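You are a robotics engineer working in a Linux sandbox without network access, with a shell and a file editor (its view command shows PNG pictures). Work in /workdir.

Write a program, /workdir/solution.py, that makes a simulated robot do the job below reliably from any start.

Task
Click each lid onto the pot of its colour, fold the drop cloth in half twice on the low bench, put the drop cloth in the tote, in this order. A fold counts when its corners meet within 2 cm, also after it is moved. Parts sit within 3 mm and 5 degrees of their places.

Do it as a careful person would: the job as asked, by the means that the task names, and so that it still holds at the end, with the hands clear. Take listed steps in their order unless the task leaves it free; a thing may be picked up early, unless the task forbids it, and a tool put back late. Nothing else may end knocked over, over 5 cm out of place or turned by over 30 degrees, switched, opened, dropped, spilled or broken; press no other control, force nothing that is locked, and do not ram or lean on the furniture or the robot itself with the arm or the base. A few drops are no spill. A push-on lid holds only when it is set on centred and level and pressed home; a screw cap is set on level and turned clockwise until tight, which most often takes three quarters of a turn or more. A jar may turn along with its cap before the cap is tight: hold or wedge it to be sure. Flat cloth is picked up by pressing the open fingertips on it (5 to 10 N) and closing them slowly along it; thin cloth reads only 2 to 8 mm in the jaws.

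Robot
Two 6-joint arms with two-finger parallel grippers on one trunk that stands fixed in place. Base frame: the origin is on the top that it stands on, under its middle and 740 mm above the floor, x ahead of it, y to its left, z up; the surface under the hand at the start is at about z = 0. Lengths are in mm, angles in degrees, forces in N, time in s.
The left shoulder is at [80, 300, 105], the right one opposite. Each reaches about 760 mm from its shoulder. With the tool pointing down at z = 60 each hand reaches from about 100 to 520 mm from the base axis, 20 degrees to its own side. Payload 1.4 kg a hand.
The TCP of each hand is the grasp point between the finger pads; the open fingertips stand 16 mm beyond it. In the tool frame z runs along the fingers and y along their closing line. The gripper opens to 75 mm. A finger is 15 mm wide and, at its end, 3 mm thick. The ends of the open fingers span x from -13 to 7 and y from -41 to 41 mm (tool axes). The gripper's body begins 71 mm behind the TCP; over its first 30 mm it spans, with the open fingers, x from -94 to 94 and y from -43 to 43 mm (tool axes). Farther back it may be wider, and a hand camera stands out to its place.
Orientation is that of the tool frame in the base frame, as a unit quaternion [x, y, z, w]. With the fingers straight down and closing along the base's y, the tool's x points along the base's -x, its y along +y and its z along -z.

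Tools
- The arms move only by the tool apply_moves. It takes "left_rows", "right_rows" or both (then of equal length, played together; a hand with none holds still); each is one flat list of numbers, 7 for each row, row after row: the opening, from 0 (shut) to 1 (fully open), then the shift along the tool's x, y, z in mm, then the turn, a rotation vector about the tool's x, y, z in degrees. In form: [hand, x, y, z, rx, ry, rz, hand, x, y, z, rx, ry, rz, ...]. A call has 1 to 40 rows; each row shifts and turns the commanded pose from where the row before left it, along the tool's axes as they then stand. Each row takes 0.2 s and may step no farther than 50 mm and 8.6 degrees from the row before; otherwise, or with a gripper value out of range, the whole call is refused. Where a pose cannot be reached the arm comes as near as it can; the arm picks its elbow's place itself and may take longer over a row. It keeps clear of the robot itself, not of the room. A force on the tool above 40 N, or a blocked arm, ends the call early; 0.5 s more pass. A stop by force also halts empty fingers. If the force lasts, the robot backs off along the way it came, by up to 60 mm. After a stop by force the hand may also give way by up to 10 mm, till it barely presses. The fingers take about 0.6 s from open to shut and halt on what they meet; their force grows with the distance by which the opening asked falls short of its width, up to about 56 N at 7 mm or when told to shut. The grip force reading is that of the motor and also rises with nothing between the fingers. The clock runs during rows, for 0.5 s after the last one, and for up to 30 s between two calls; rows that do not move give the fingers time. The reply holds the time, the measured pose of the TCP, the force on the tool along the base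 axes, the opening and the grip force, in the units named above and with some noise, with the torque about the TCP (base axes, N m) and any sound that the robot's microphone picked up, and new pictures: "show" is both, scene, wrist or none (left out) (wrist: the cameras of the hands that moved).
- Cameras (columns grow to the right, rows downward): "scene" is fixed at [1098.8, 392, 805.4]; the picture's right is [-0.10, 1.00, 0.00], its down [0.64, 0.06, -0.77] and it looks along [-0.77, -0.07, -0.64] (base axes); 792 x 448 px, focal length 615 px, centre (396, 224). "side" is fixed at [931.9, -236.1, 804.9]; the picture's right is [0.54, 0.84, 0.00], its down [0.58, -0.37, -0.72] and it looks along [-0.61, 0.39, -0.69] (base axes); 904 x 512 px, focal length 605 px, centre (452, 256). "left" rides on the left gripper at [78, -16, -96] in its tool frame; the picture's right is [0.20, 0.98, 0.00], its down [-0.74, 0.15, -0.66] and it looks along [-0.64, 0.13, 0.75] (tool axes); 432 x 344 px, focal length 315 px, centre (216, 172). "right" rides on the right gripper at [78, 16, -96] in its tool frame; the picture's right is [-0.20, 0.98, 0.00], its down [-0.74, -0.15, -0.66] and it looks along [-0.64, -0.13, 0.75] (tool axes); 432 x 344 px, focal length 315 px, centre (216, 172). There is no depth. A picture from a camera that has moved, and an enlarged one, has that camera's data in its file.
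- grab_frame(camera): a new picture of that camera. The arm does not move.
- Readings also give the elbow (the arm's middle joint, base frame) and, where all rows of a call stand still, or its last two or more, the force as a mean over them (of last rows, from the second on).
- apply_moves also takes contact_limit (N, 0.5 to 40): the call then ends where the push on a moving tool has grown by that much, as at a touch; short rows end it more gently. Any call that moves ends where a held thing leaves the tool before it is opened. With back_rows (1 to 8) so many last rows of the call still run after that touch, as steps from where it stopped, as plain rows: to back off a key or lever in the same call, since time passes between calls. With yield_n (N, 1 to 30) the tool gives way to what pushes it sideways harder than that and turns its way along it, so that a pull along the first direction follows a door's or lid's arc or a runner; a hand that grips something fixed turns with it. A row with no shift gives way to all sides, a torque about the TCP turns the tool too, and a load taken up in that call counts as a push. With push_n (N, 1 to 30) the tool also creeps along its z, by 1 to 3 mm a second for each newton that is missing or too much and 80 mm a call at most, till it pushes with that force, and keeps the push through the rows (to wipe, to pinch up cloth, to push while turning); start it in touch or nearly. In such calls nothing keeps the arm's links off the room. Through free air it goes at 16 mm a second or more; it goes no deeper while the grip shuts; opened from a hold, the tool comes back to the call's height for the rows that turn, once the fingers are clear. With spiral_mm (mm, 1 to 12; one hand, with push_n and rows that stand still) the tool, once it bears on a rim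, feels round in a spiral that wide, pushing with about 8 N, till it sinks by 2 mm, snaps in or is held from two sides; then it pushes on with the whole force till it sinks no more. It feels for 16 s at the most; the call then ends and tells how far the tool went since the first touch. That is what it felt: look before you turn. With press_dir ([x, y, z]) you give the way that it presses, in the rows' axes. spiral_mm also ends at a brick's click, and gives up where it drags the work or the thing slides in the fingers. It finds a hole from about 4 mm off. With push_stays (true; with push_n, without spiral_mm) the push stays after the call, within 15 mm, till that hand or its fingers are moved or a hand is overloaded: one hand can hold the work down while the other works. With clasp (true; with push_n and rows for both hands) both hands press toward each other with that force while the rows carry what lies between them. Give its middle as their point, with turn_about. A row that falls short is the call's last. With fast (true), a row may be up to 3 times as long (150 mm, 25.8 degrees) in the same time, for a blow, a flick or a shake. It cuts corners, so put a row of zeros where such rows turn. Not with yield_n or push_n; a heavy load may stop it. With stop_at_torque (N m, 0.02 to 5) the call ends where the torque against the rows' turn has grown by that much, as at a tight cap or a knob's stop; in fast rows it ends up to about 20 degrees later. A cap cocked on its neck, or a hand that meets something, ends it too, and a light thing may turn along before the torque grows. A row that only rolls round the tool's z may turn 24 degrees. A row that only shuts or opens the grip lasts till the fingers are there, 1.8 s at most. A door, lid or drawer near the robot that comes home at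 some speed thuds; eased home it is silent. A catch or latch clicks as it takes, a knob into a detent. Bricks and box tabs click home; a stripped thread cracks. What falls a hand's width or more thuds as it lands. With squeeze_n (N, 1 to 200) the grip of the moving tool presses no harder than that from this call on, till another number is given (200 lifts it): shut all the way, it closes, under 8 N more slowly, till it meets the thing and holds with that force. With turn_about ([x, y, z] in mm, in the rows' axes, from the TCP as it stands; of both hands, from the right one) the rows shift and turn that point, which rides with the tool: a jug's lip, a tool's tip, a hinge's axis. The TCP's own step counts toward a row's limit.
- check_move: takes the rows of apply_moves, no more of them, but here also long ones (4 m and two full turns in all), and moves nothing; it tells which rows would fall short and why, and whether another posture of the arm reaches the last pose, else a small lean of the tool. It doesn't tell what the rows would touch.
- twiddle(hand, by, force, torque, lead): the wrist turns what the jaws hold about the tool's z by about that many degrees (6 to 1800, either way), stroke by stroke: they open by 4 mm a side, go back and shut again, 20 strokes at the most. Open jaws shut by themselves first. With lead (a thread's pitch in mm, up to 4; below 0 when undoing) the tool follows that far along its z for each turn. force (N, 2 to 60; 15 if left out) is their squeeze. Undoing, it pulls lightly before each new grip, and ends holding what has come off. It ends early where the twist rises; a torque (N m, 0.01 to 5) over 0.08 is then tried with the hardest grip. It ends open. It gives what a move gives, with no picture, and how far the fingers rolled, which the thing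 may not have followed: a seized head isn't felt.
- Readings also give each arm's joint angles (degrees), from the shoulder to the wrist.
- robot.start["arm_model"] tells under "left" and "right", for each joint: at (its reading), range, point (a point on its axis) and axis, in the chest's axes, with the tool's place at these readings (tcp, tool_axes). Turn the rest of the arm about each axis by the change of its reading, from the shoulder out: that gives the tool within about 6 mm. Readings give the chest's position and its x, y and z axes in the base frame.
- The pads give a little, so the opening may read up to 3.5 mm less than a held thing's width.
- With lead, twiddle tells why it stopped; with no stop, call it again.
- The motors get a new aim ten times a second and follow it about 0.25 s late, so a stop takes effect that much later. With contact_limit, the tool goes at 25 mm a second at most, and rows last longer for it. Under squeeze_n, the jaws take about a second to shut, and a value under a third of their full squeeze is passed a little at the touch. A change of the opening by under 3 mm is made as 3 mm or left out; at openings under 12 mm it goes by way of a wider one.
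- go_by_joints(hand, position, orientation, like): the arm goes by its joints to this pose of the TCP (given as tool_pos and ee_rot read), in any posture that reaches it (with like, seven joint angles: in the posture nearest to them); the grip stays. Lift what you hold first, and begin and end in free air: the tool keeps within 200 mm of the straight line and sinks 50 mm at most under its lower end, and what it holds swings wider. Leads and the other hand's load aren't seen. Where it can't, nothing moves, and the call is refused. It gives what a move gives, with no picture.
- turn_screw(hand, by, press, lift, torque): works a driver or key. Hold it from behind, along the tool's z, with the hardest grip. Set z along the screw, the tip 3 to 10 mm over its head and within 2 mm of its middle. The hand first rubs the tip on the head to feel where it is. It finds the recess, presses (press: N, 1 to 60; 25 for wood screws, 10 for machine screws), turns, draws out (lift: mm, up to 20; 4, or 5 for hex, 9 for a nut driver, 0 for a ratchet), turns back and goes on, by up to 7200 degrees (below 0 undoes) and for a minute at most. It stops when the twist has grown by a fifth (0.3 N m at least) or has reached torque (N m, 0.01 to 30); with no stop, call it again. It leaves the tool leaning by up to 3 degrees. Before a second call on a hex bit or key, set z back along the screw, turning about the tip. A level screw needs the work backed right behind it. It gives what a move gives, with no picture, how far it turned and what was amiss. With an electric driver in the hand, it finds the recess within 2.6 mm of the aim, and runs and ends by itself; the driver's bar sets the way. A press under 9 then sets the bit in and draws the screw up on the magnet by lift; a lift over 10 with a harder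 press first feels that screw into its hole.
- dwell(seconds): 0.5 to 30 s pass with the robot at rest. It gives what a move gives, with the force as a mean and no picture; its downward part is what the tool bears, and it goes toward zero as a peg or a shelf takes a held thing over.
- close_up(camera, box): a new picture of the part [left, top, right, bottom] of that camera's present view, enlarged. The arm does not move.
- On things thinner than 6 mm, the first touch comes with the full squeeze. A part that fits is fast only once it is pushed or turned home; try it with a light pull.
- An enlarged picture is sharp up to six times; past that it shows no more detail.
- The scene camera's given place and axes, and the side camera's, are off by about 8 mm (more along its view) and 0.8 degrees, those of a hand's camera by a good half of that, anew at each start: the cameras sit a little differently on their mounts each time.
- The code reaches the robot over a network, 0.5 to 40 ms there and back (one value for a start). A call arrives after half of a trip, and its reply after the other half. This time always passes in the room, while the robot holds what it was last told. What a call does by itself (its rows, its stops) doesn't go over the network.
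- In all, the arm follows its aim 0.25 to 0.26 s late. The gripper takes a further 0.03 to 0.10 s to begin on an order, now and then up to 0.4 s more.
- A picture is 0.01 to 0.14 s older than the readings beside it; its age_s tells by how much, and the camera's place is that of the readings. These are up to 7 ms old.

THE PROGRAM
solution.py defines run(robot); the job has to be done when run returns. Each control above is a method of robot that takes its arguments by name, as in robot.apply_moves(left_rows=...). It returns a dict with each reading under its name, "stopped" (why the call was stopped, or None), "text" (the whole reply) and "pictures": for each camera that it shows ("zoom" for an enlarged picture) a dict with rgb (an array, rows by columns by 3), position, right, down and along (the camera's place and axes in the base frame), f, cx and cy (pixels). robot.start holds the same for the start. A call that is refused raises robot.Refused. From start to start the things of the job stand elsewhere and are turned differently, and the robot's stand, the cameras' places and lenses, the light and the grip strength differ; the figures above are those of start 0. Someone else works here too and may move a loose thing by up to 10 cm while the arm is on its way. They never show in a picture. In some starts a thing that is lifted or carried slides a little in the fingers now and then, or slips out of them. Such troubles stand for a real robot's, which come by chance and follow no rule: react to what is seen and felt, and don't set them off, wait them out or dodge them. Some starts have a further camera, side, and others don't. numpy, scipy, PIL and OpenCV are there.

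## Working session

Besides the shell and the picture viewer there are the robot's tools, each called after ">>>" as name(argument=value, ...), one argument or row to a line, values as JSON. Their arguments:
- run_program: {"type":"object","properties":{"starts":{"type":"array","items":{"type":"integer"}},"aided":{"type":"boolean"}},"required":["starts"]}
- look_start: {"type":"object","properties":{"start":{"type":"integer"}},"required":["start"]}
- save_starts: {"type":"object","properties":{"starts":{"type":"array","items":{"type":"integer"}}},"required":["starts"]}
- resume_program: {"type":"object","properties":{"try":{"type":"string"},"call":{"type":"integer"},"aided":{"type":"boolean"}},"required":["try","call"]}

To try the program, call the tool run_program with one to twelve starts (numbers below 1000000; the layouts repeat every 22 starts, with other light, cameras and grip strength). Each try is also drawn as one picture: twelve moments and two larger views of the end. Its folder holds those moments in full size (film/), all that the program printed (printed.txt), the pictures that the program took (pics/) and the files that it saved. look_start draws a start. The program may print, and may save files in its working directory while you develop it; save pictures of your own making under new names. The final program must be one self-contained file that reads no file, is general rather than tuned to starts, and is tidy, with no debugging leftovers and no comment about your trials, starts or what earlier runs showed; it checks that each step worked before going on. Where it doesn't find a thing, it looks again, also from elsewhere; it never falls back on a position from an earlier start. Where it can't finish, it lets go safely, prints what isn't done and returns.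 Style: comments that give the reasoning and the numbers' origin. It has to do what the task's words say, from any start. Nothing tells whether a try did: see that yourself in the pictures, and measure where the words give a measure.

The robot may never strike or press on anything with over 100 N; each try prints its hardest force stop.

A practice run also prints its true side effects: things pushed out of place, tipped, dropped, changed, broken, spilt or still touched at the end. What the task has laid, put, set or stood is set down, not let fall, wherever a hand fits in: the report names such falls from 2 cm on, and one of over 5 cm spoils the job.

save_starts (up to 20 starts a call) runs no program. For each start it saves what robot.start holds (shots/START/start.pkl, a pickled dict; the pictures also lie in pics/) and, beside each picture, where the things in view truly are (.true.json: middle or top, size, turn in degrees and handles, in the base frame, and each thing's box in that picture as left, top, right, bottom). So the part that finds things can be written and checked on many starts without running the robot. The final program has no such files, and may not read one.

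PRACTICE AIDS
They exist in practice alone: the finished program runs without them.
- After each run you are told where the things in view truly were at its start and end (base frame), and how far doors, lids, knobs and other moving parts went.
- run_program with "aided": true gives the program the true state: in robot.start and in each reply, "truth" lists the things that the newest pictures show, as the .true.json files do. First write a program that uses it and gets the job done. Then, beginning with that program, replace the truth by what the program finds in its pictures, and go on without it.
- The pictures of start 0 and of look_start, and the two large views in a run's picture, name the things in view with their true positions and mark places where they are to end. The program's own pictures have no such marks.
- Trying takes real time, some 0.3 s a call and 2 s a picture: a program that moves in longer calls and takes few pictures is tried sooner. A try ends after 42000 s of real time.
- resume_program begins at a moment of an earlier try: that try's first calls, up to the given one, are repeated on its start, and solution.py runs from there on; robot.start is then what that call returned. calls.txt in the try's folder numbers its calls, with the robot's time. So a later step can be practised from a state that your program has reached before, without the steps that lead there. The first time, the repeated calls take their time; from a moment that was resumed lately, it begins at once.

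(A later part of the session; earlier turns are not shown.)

View /workdir/view/a.png

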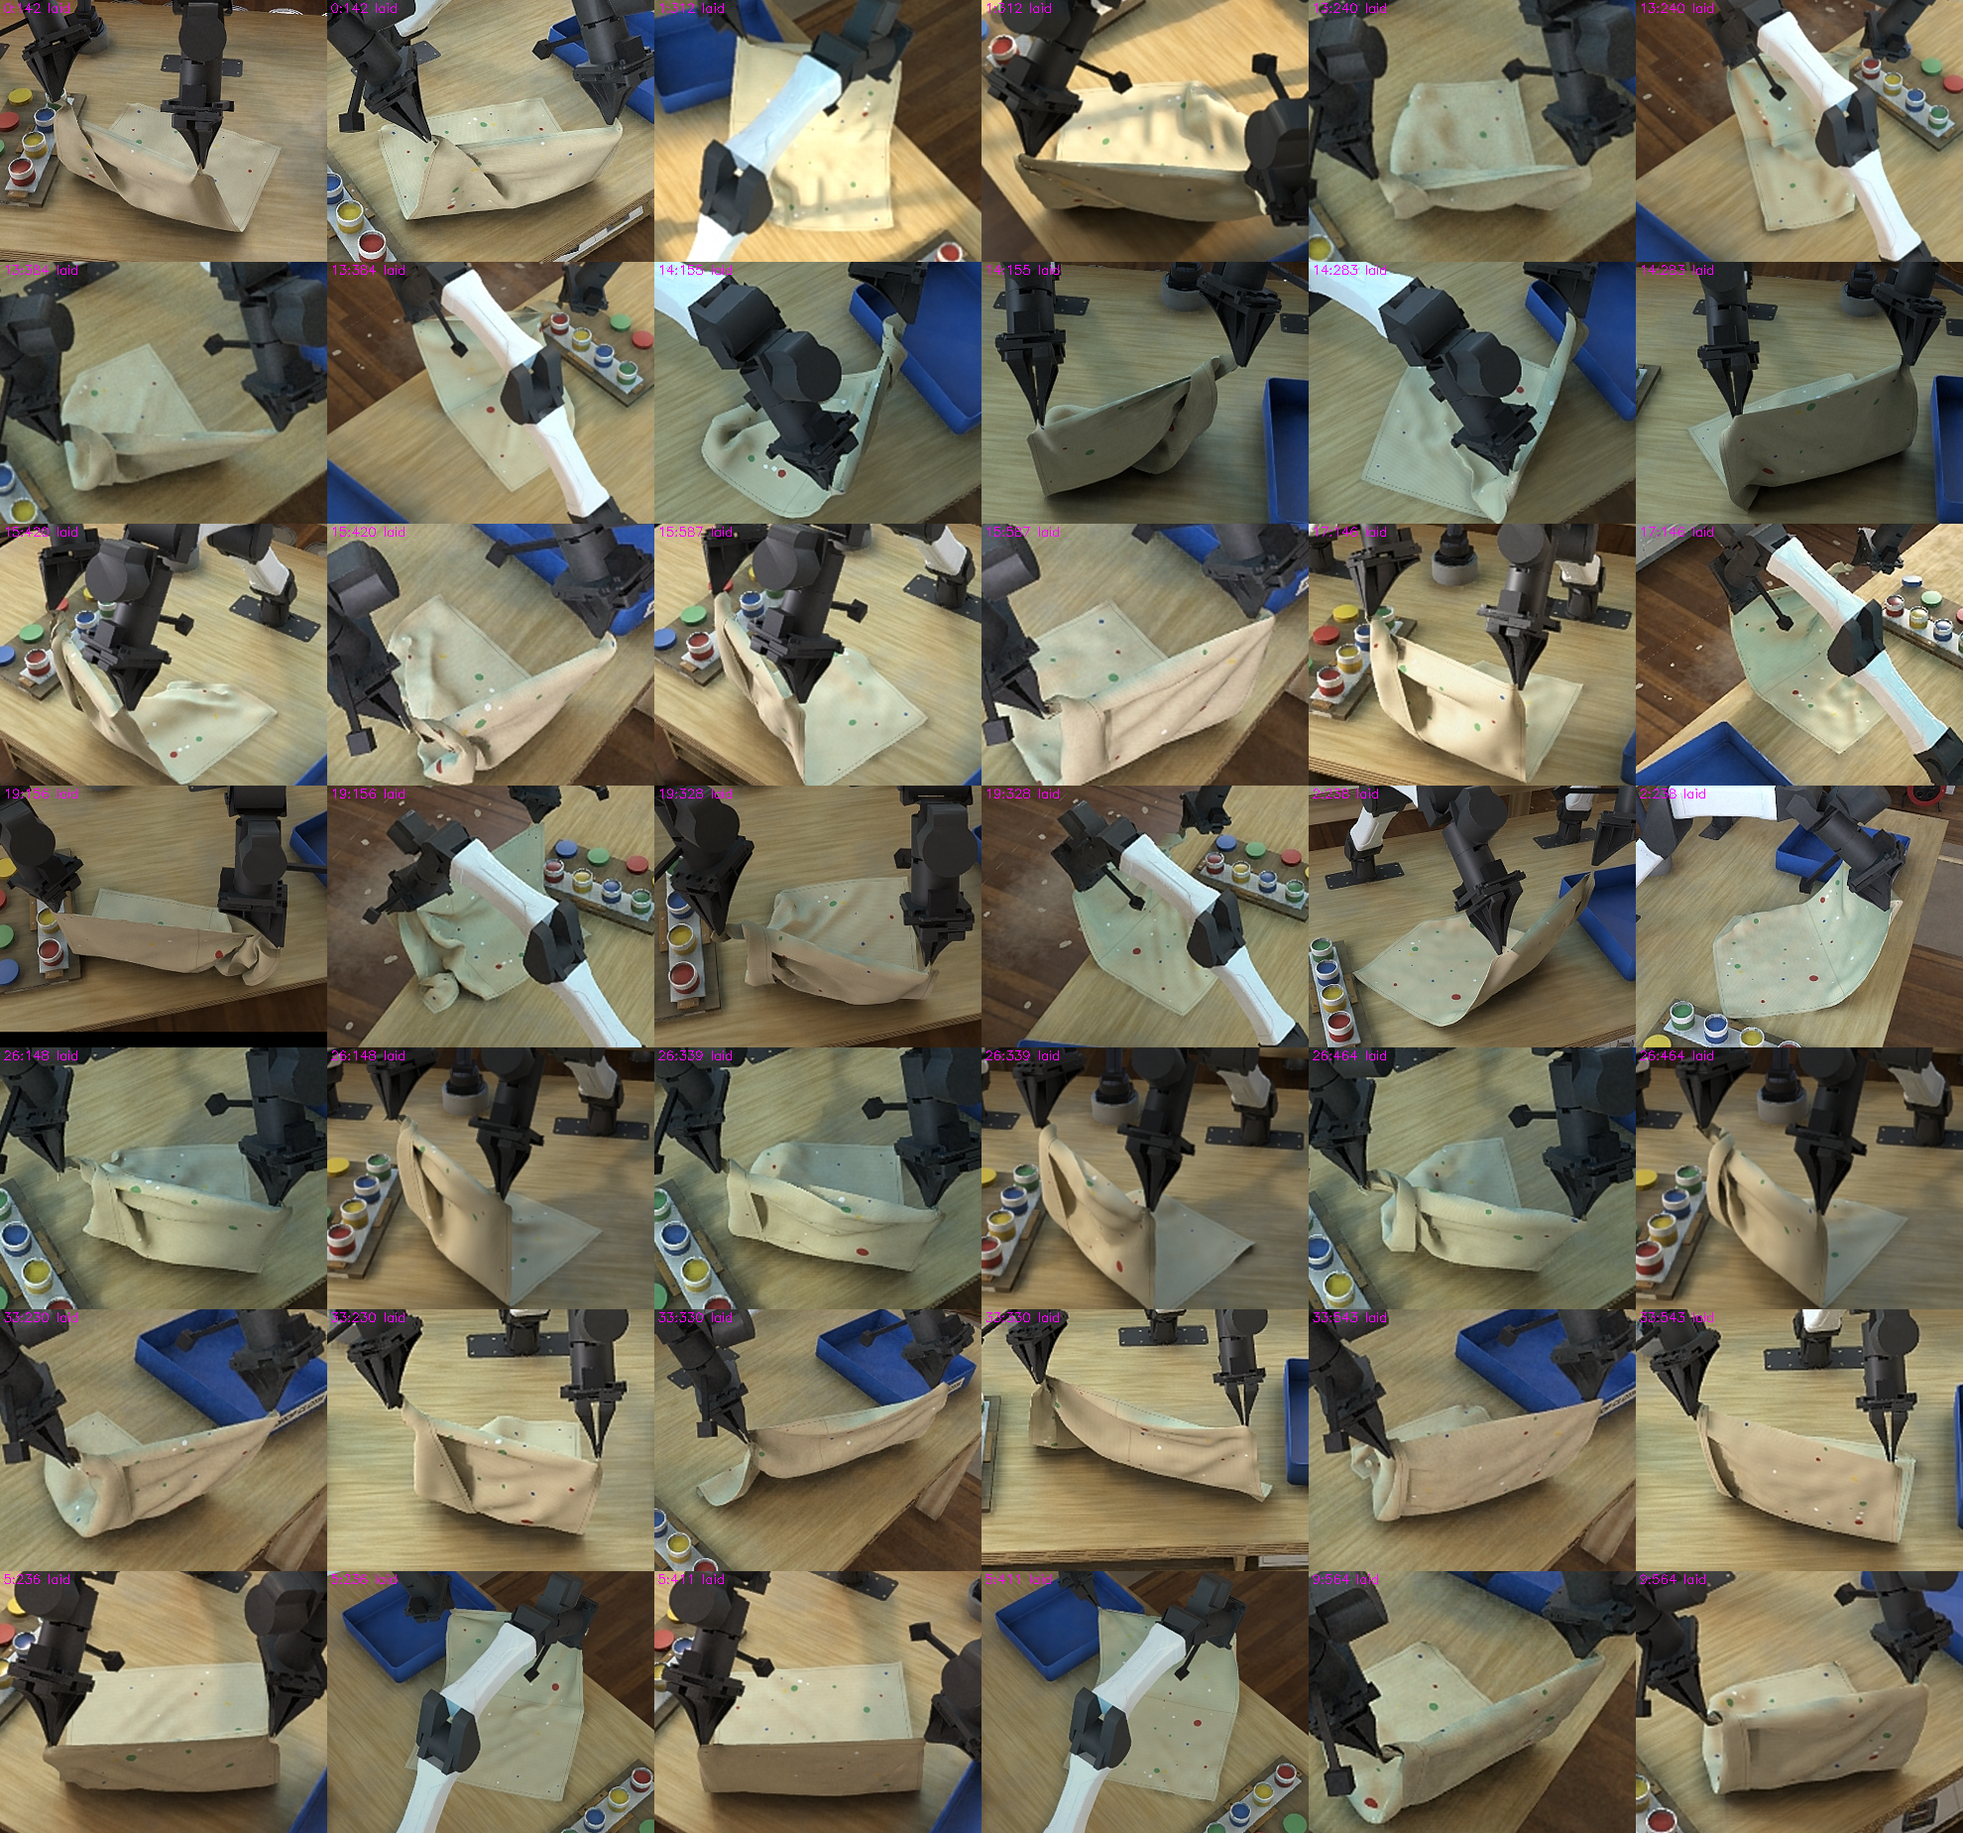

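```bash
cd /workdir && grep -h -E 'no approach' runs/042_*/notes.txt | sed -E 's/.*\]\) //' | sort | uniq -c; for r in "5 411 432" "0 142 162" "15 587 607" "13 384 399" "2 238 253"; do set -- $r; echo == $1; awk -F: -v a=$2 -v b=$3 '$1>=a-2 && $1<=b' runs/042_start$1/notes.txt | grep -E 'edge|corners|close|approach|pinch|shut' | sed -E 's/Corner//g; s/straight/s/g; s/angle/a/g; s/  +/ /g' | cut -c1-200; done; cd dev; python3 at.py 042 'pinch .*straight 0.00' 8 1
```

```text
      2 the cloth lies out of the left hand's reach
      4 the cloth lies out of the right hand's reach
== 5
409: edge left [230. -62.3 0. ] [([220.4 -88.9] in -10 a 86 s 0.96 hems [3.7 6.9]), ([223.2 -87.4] in -13 a 92 s 0.68 hems [4.5 6.9])]
409: edge right [ 395. -348.1 0. ] [([ 358.6 -296. ] in 72 a 100 s 0.00 hems [-0.3 1.8])]
409: edge left [230. -62.3 0. ] []
409: edge right [ 395. -348.1 0. ] []
417: corners left [220.4 -88.9 0. ] [([231.4 -96.3] in -11 a 98 s 0.93 hems [ 4.1 -0.2])]
420: corners left [ 268.7 -101.8 0. ] [([228.2 -94.8] in -11 a 97 s 1.00 hems [4.9 0.8])]
423: close []
426: corners right [ 385.4 -374.6 0. ] [([ 424.7 -378.9] in 79 a 100 s 0.96 hems [1.9 2.4])]
429: close []
432: corners right [ 398.3 -326.3 0. ] [([ 423.8 -381.4] in 79 a 100 s 0.96 hems [2.3 2.4]), ([ 471. -356.9] in 131 a 148 s 0.39 hems [-0.8 1.1])]
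432: TROUBLE the cloth's edge does not lie flat
== 0
140: edge right [190. 166.8 0. ] [([252.9 140.1] in 39 a 111 s 0.00 hems [ 7.4 -0.6])]
140: edge left [302.9 476.9 0. ] [([317.3 495. ] in -66 a 94 s 0.96 hems [6. 7.6])]
140: edge right [190. 166.8 0. ] [([256.1 140.4] in 39 a 113 s 0.04 hems [ 8.1 -0.8])]
140: edge left [302.9 476.9 0. ] []
148: corners right [204.4 184.9 0. ] [([229.5 161.5] in 47 a 81 s 0.29 hems [-0. 3.]), ([263.1 143.4] in 36 a 104 s 0.11 hems [ 5.8 -0.6])]
151: corners right [249.7 206. 0. ] [([226.6 169. ] in 34 a 95 s 0.21 hems [-1.6 4.8])]
154: corners left [317.3 495. 0. ] [([317.5 496.7] in -64 a 85 s 1.00 hems [3.1 3.2])]
157: close [([316.4 494.1] in -61 a 87 s 1.00 hems [6.8 8.3])]
157: pinch left ([316.4 494.1] in -61 a 87 s 1.00 hems [6.8 8.3]) yaw -63.66 lean 10.00
162: shut [ 0.1 0.4 -1.4] 2.10 55.90
162: TROUBLE the cloth's edge does not lie flat
== 15
585: edge right [190. 160.2 0. ] []
585: edge left [302.9 470.3 0. ] [([357.3 428.3] in -60 a 90 s 0.93 hems [5.3 6.5])]
585: edge right [190. 160.2 0. ] []
585: edge left [302.9 470.3 0. ] [([358.2 431.4] in -63 a 83 s 1.00 hems [5.5 5.3])]
593: corners right [244.9 119.7 0. ] [([313.1 244.9] in 19 a 121 s 0.61 hems [-6.2 3.3]), ([347.1 208.6] in 90 a 78 s 0.50 hems [-1. -7.1]), ([348.5 200.4] in 15 a 72 s 0.54 hems [-1.8 -0. ])]
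596: corners right [290.2 140.9 0. ] [([346.1 194.8] in 17 a 78 s 0.43 hems [-1.6 -0.3]), ([340.8 204.5] in 90 a 84 s 0.46 hems [-0.2 -5.4]), ([307.7 238.1] in 20 a 122 s 0.54 hems [-4.8 3.2])]
599: corners left [357.7 429.8 0. ] [([360.6 425.5] in -67 a 95 s 1.00 hems [4.3 5.6])]
602: close [([363.1 426.1] in -64 a 98 s 1.00 hems [ 8.2 11. ])]
602: pinch left ([363.1 426.1] in -64 a 98 s 1.00 hems [ 8.2 11. ]) yaw -66.88 lean 10.00
607: shut [-1.2 1.7 -4.9] 2.40 16.30
607: TROUBLE the cloth's edge does not lie flat
== 13
382: edge right [190. 166.5 0. ] []
382: edge left [355. 452.3 0. ] []
382: edge right [190. 166.5 0. ] []
382: edge left [355. 452.3 0. ] []
390: corners right [190. 166.5 0. ] [([264.4 181.6] in 24 a 126 s 0.57 hems [-0.8 1.7]), ([289.6 164.5] in 102 a 94 s 0.00 hems [ 0.1 -1.8])]
393: corners right [238.3 179.4 0. ] [([274.3 342.2] in -51 a 89 s 1.00 hems [3.1 0.4]), ([262.8 182.7] in 21 a 131 s 0.86 hems [-0.8 2.5]), ([360.8 92.8] in 34 a 130 s 0.25 hems [-1. -0.2])]
396: corners left [355. 452.3 0. ] []
399: corners left [367.9 404. 0. ] []
399: TROUBLE the cloth's edge does not lie flat
== 2
236: edge left [230. -68.8 0. ] []
236: edge right [ 395. -354.6 0. ] []
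236: edge left [230. -68.8 0. ] [([ 297.2 -104.8] in -31 a 124 s 0.71 hems [ 5.8 -1.1]), ([315.3 -85.2] in -32 a 127 s 0.54 hems [-1.6 -0.8])]
236: edge right [ 395. -354.6 0. ] []
244: corners left [230. -68.8 0. ] [([ 299.2 -105. ] in -47 a 96 s 0.29 hems [ 1. -1.4]), ([325.3 -85.6] in -90 a 85 s 0.32 hems [-1.6 -1.9]), ([ 340.8 -146.9] in -24 a 101 s 0.14 hems [-2. -2.]), ([ 
247: corners left [278.3 -81.7 0. ] [([ 297. -104.1] in -45 a 100 s 0.32 hems [ 1.1 -1.4]), ([327.6 -91.7] in -141 a 99 s 0.18 hems [-0.7 -3.8]), ([329.1 -83.4] in -104 a 74 s 0.43 hems [-2.4 -2.8])]
250: corners right [ 395. -354.6 0. ] []
253: corners right [ 407.9 -306.3 0. ] []
253: TROUBLE the cloth's edge does not lie flat
58
```

View /workdir/view/a.png

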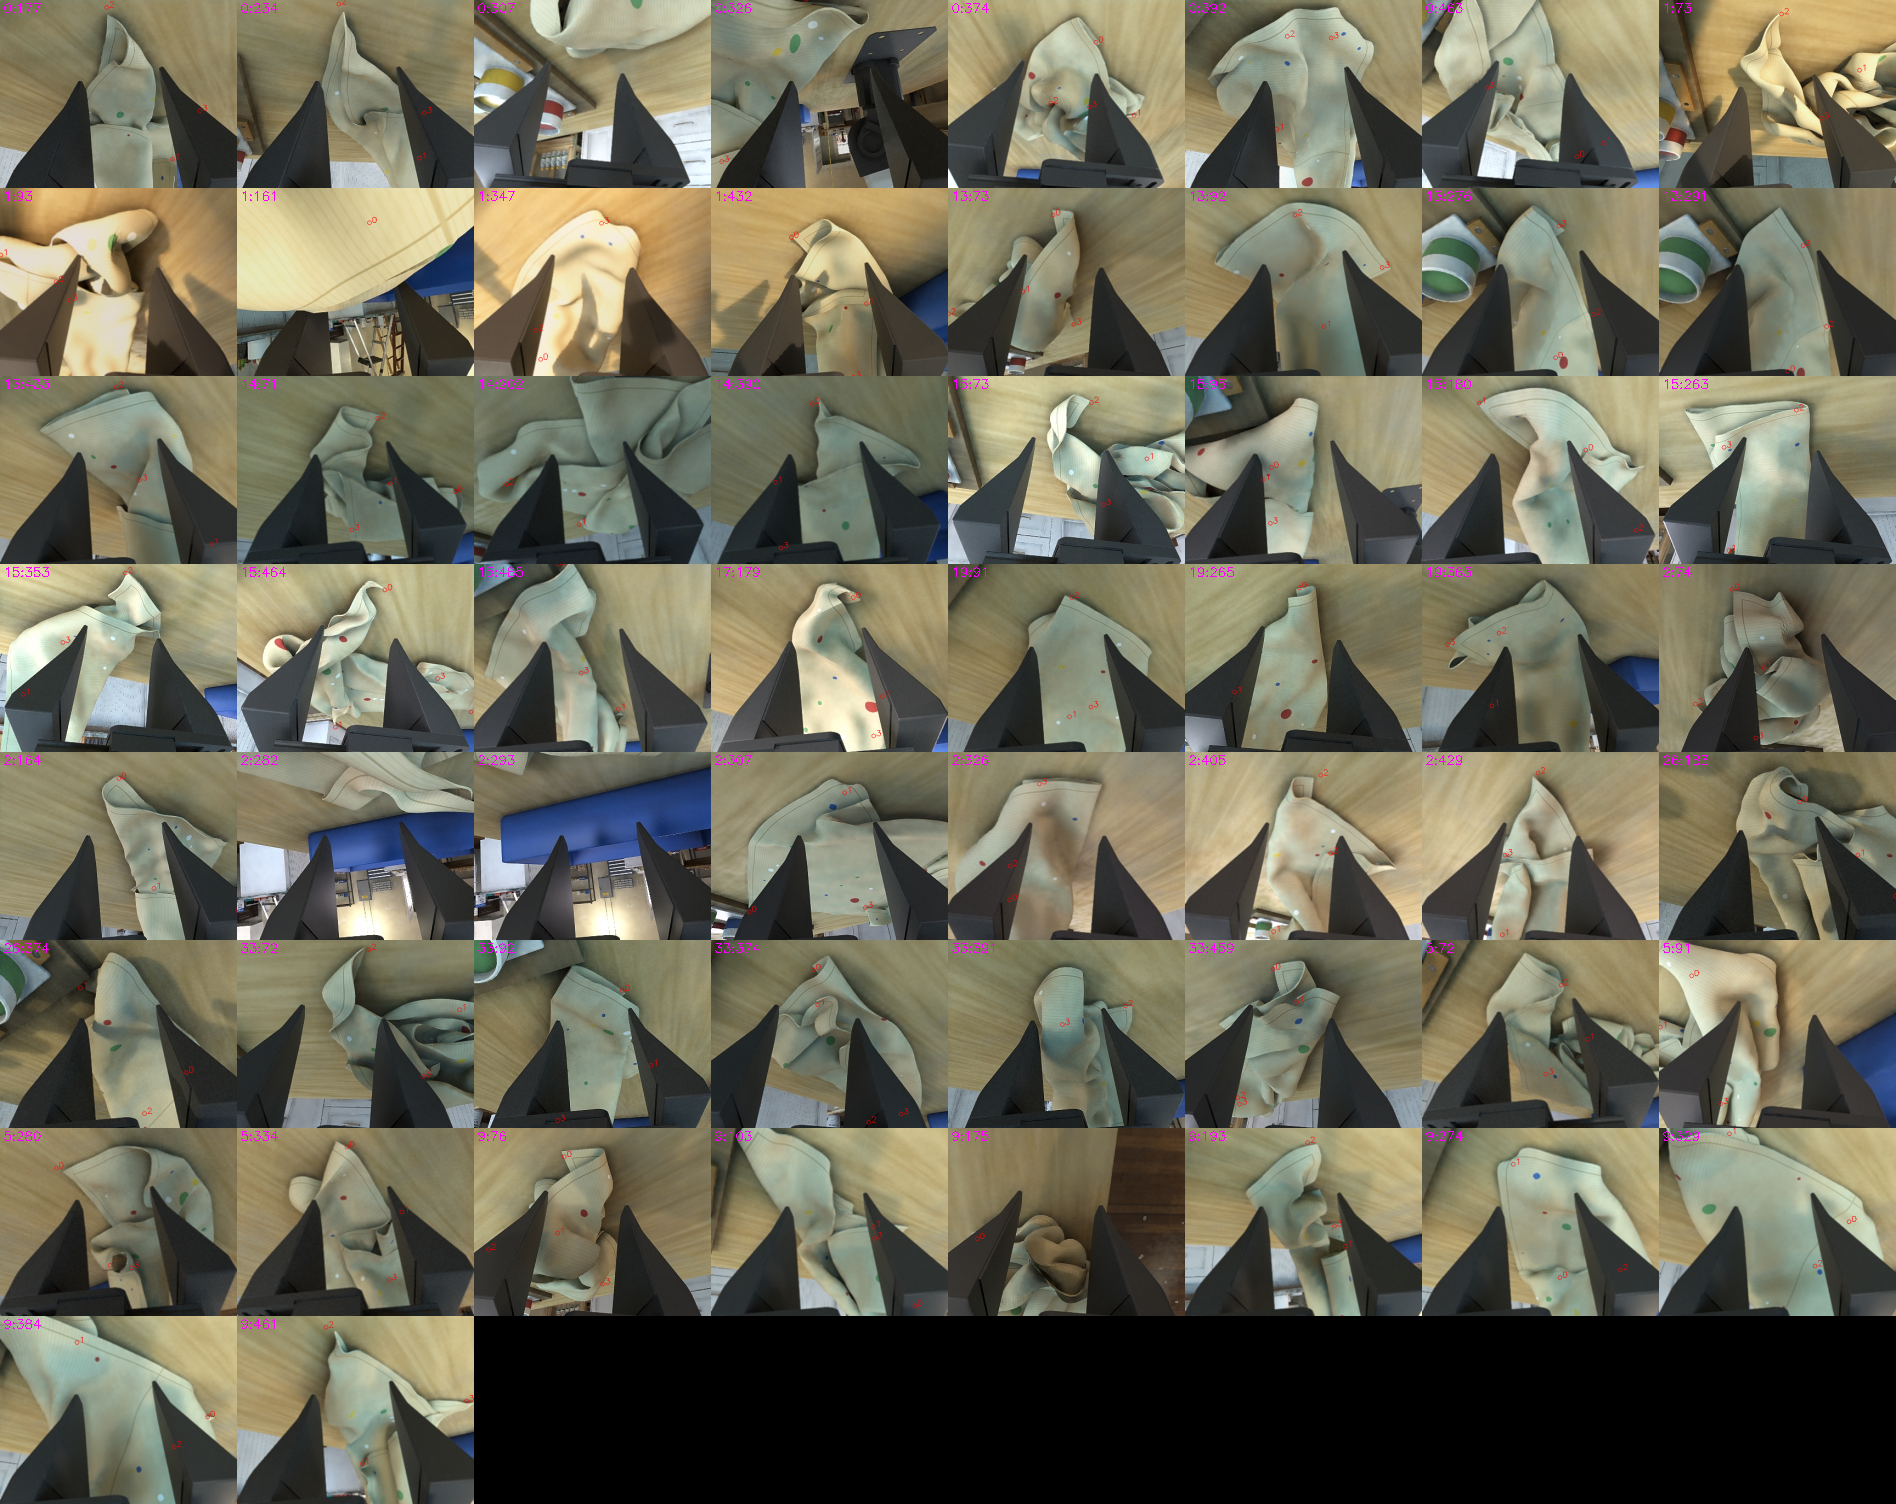

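```bash
cd /workdir/dev && cat > d3.py <<'EOF'
from kept import *
ims=[]
def add(s,crop=None):
    im=s.rgb.copy()
    if s.corners is not None and s.hand:
        for k,c in enumerate(s.corners):
            if (c-s.place)@s.axes[2]>20:
                u=s.pixel(c).astype(int);cv2.circle(im,tuple(map(int,u)),3,(255,0,0),1);cv2.putText(im,str(k),(int(u[0])+4,int(u[1])),0,.4,(255,0,0),1)
    W=470;im=cv2.resize(im,(W,int(W*im.shape[0]/im.shape[1])),interpolation=cv2.INTER_AREA)[:280]
    ims.append(label(im,s.name[4:]+' '+s.tag))
for run,a,b in (('042_start14',311,340),('042_start19',184,212)):
    seen=set()
    for s in shots(run):
        if a<s.call<=b and not s.tag and (s.call,s.rgb.sum()) not in seen:
            seen.add((s.call,s.rgb.sum()));add(s)
print(len(ims));sheet(ims[:24],4,'/workdir/view/a.png')
EOF
python3 d3.py; awk -F: '$1>=311 && $1<=340' ../runs/042_start14/notes.txt | grep -E 'edge|lower|shake' | sed -E 's/Corner//g; s/straight/s/g; s/angle/a/g; s/  +/ /g' | cut -c1-170
```

```text
24
311: ## edge t=547 [[601, -199, 23], [427, 55, 21], [269, -5, 7], [462, -270, 15]] sides [307 169 327 156] [('l', 2, 13, 1.9, 'N'), ('r', 3, 15, 1.9, 'N')]
313: shake left [109, 87]
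313: shake right [109, 109]
318: edge left [230. -29.9 0. ] []
318: edge right [ 395. -315.7 0. ] [([ 333.7 -291.1] in 66 a 87 s 1.00 hems [7.1 5.5])]
318: edge left [230. -29.9 0. ] []
318: edge right [ 395. -315.7 0. ] []
323: lower left [168.7 -5.3 0. ] []
324: lower right [ 333.7 -291.1 0. ] [([ 338.2 -288.3] in 67 a 90 s 1.00 hems [7.4 8.4])]
326: lower left [168.7 -5.3 0. ] []
327: lower right [ 333.7 -291.1 0. ] [([ 338.4 -288.5] in 68 a 89 s 1.00 hems [8. 7.3])]
329: lower left [168.7 -5.3 0. ] []
330: lower right [ 333.7 -291.1 0. ] [([ 339.9 -289.4] in 69 a 90 s 1.00 hems [-4.6 2.6]), ([ 391.4 -267.2] in 86 a 116 s 0.04 hems [ 2.9 -1.7])]
332: lower left [168.7 -5.3 0. ] []
333: lower right [ 333.7 -291.1 0. ] [([ 341.3 -289.8] in 71 a 95 s 1.00 hems [ 5.4 -0.5]), ([ 379. -278.6] in 104 a 90 s 0.18 hems [-0.2 -2. ])]
334: shake left [109, 87]
334: shake right [109, 109]
339: edge left [230. -29.9 0. ] []
339: edge right [ 395. -315.7 0. ] [([ 316.8 -293.5] in 63 a 89 s 1.00 hems [7. 5.8])]
339: edge left [230. -29.9 0. ] [([239.1 62.6] in -32 a 100 s 0.57 hems [-1. 6.])]
339: edge right [ 395. -315.7 0. ] []
```

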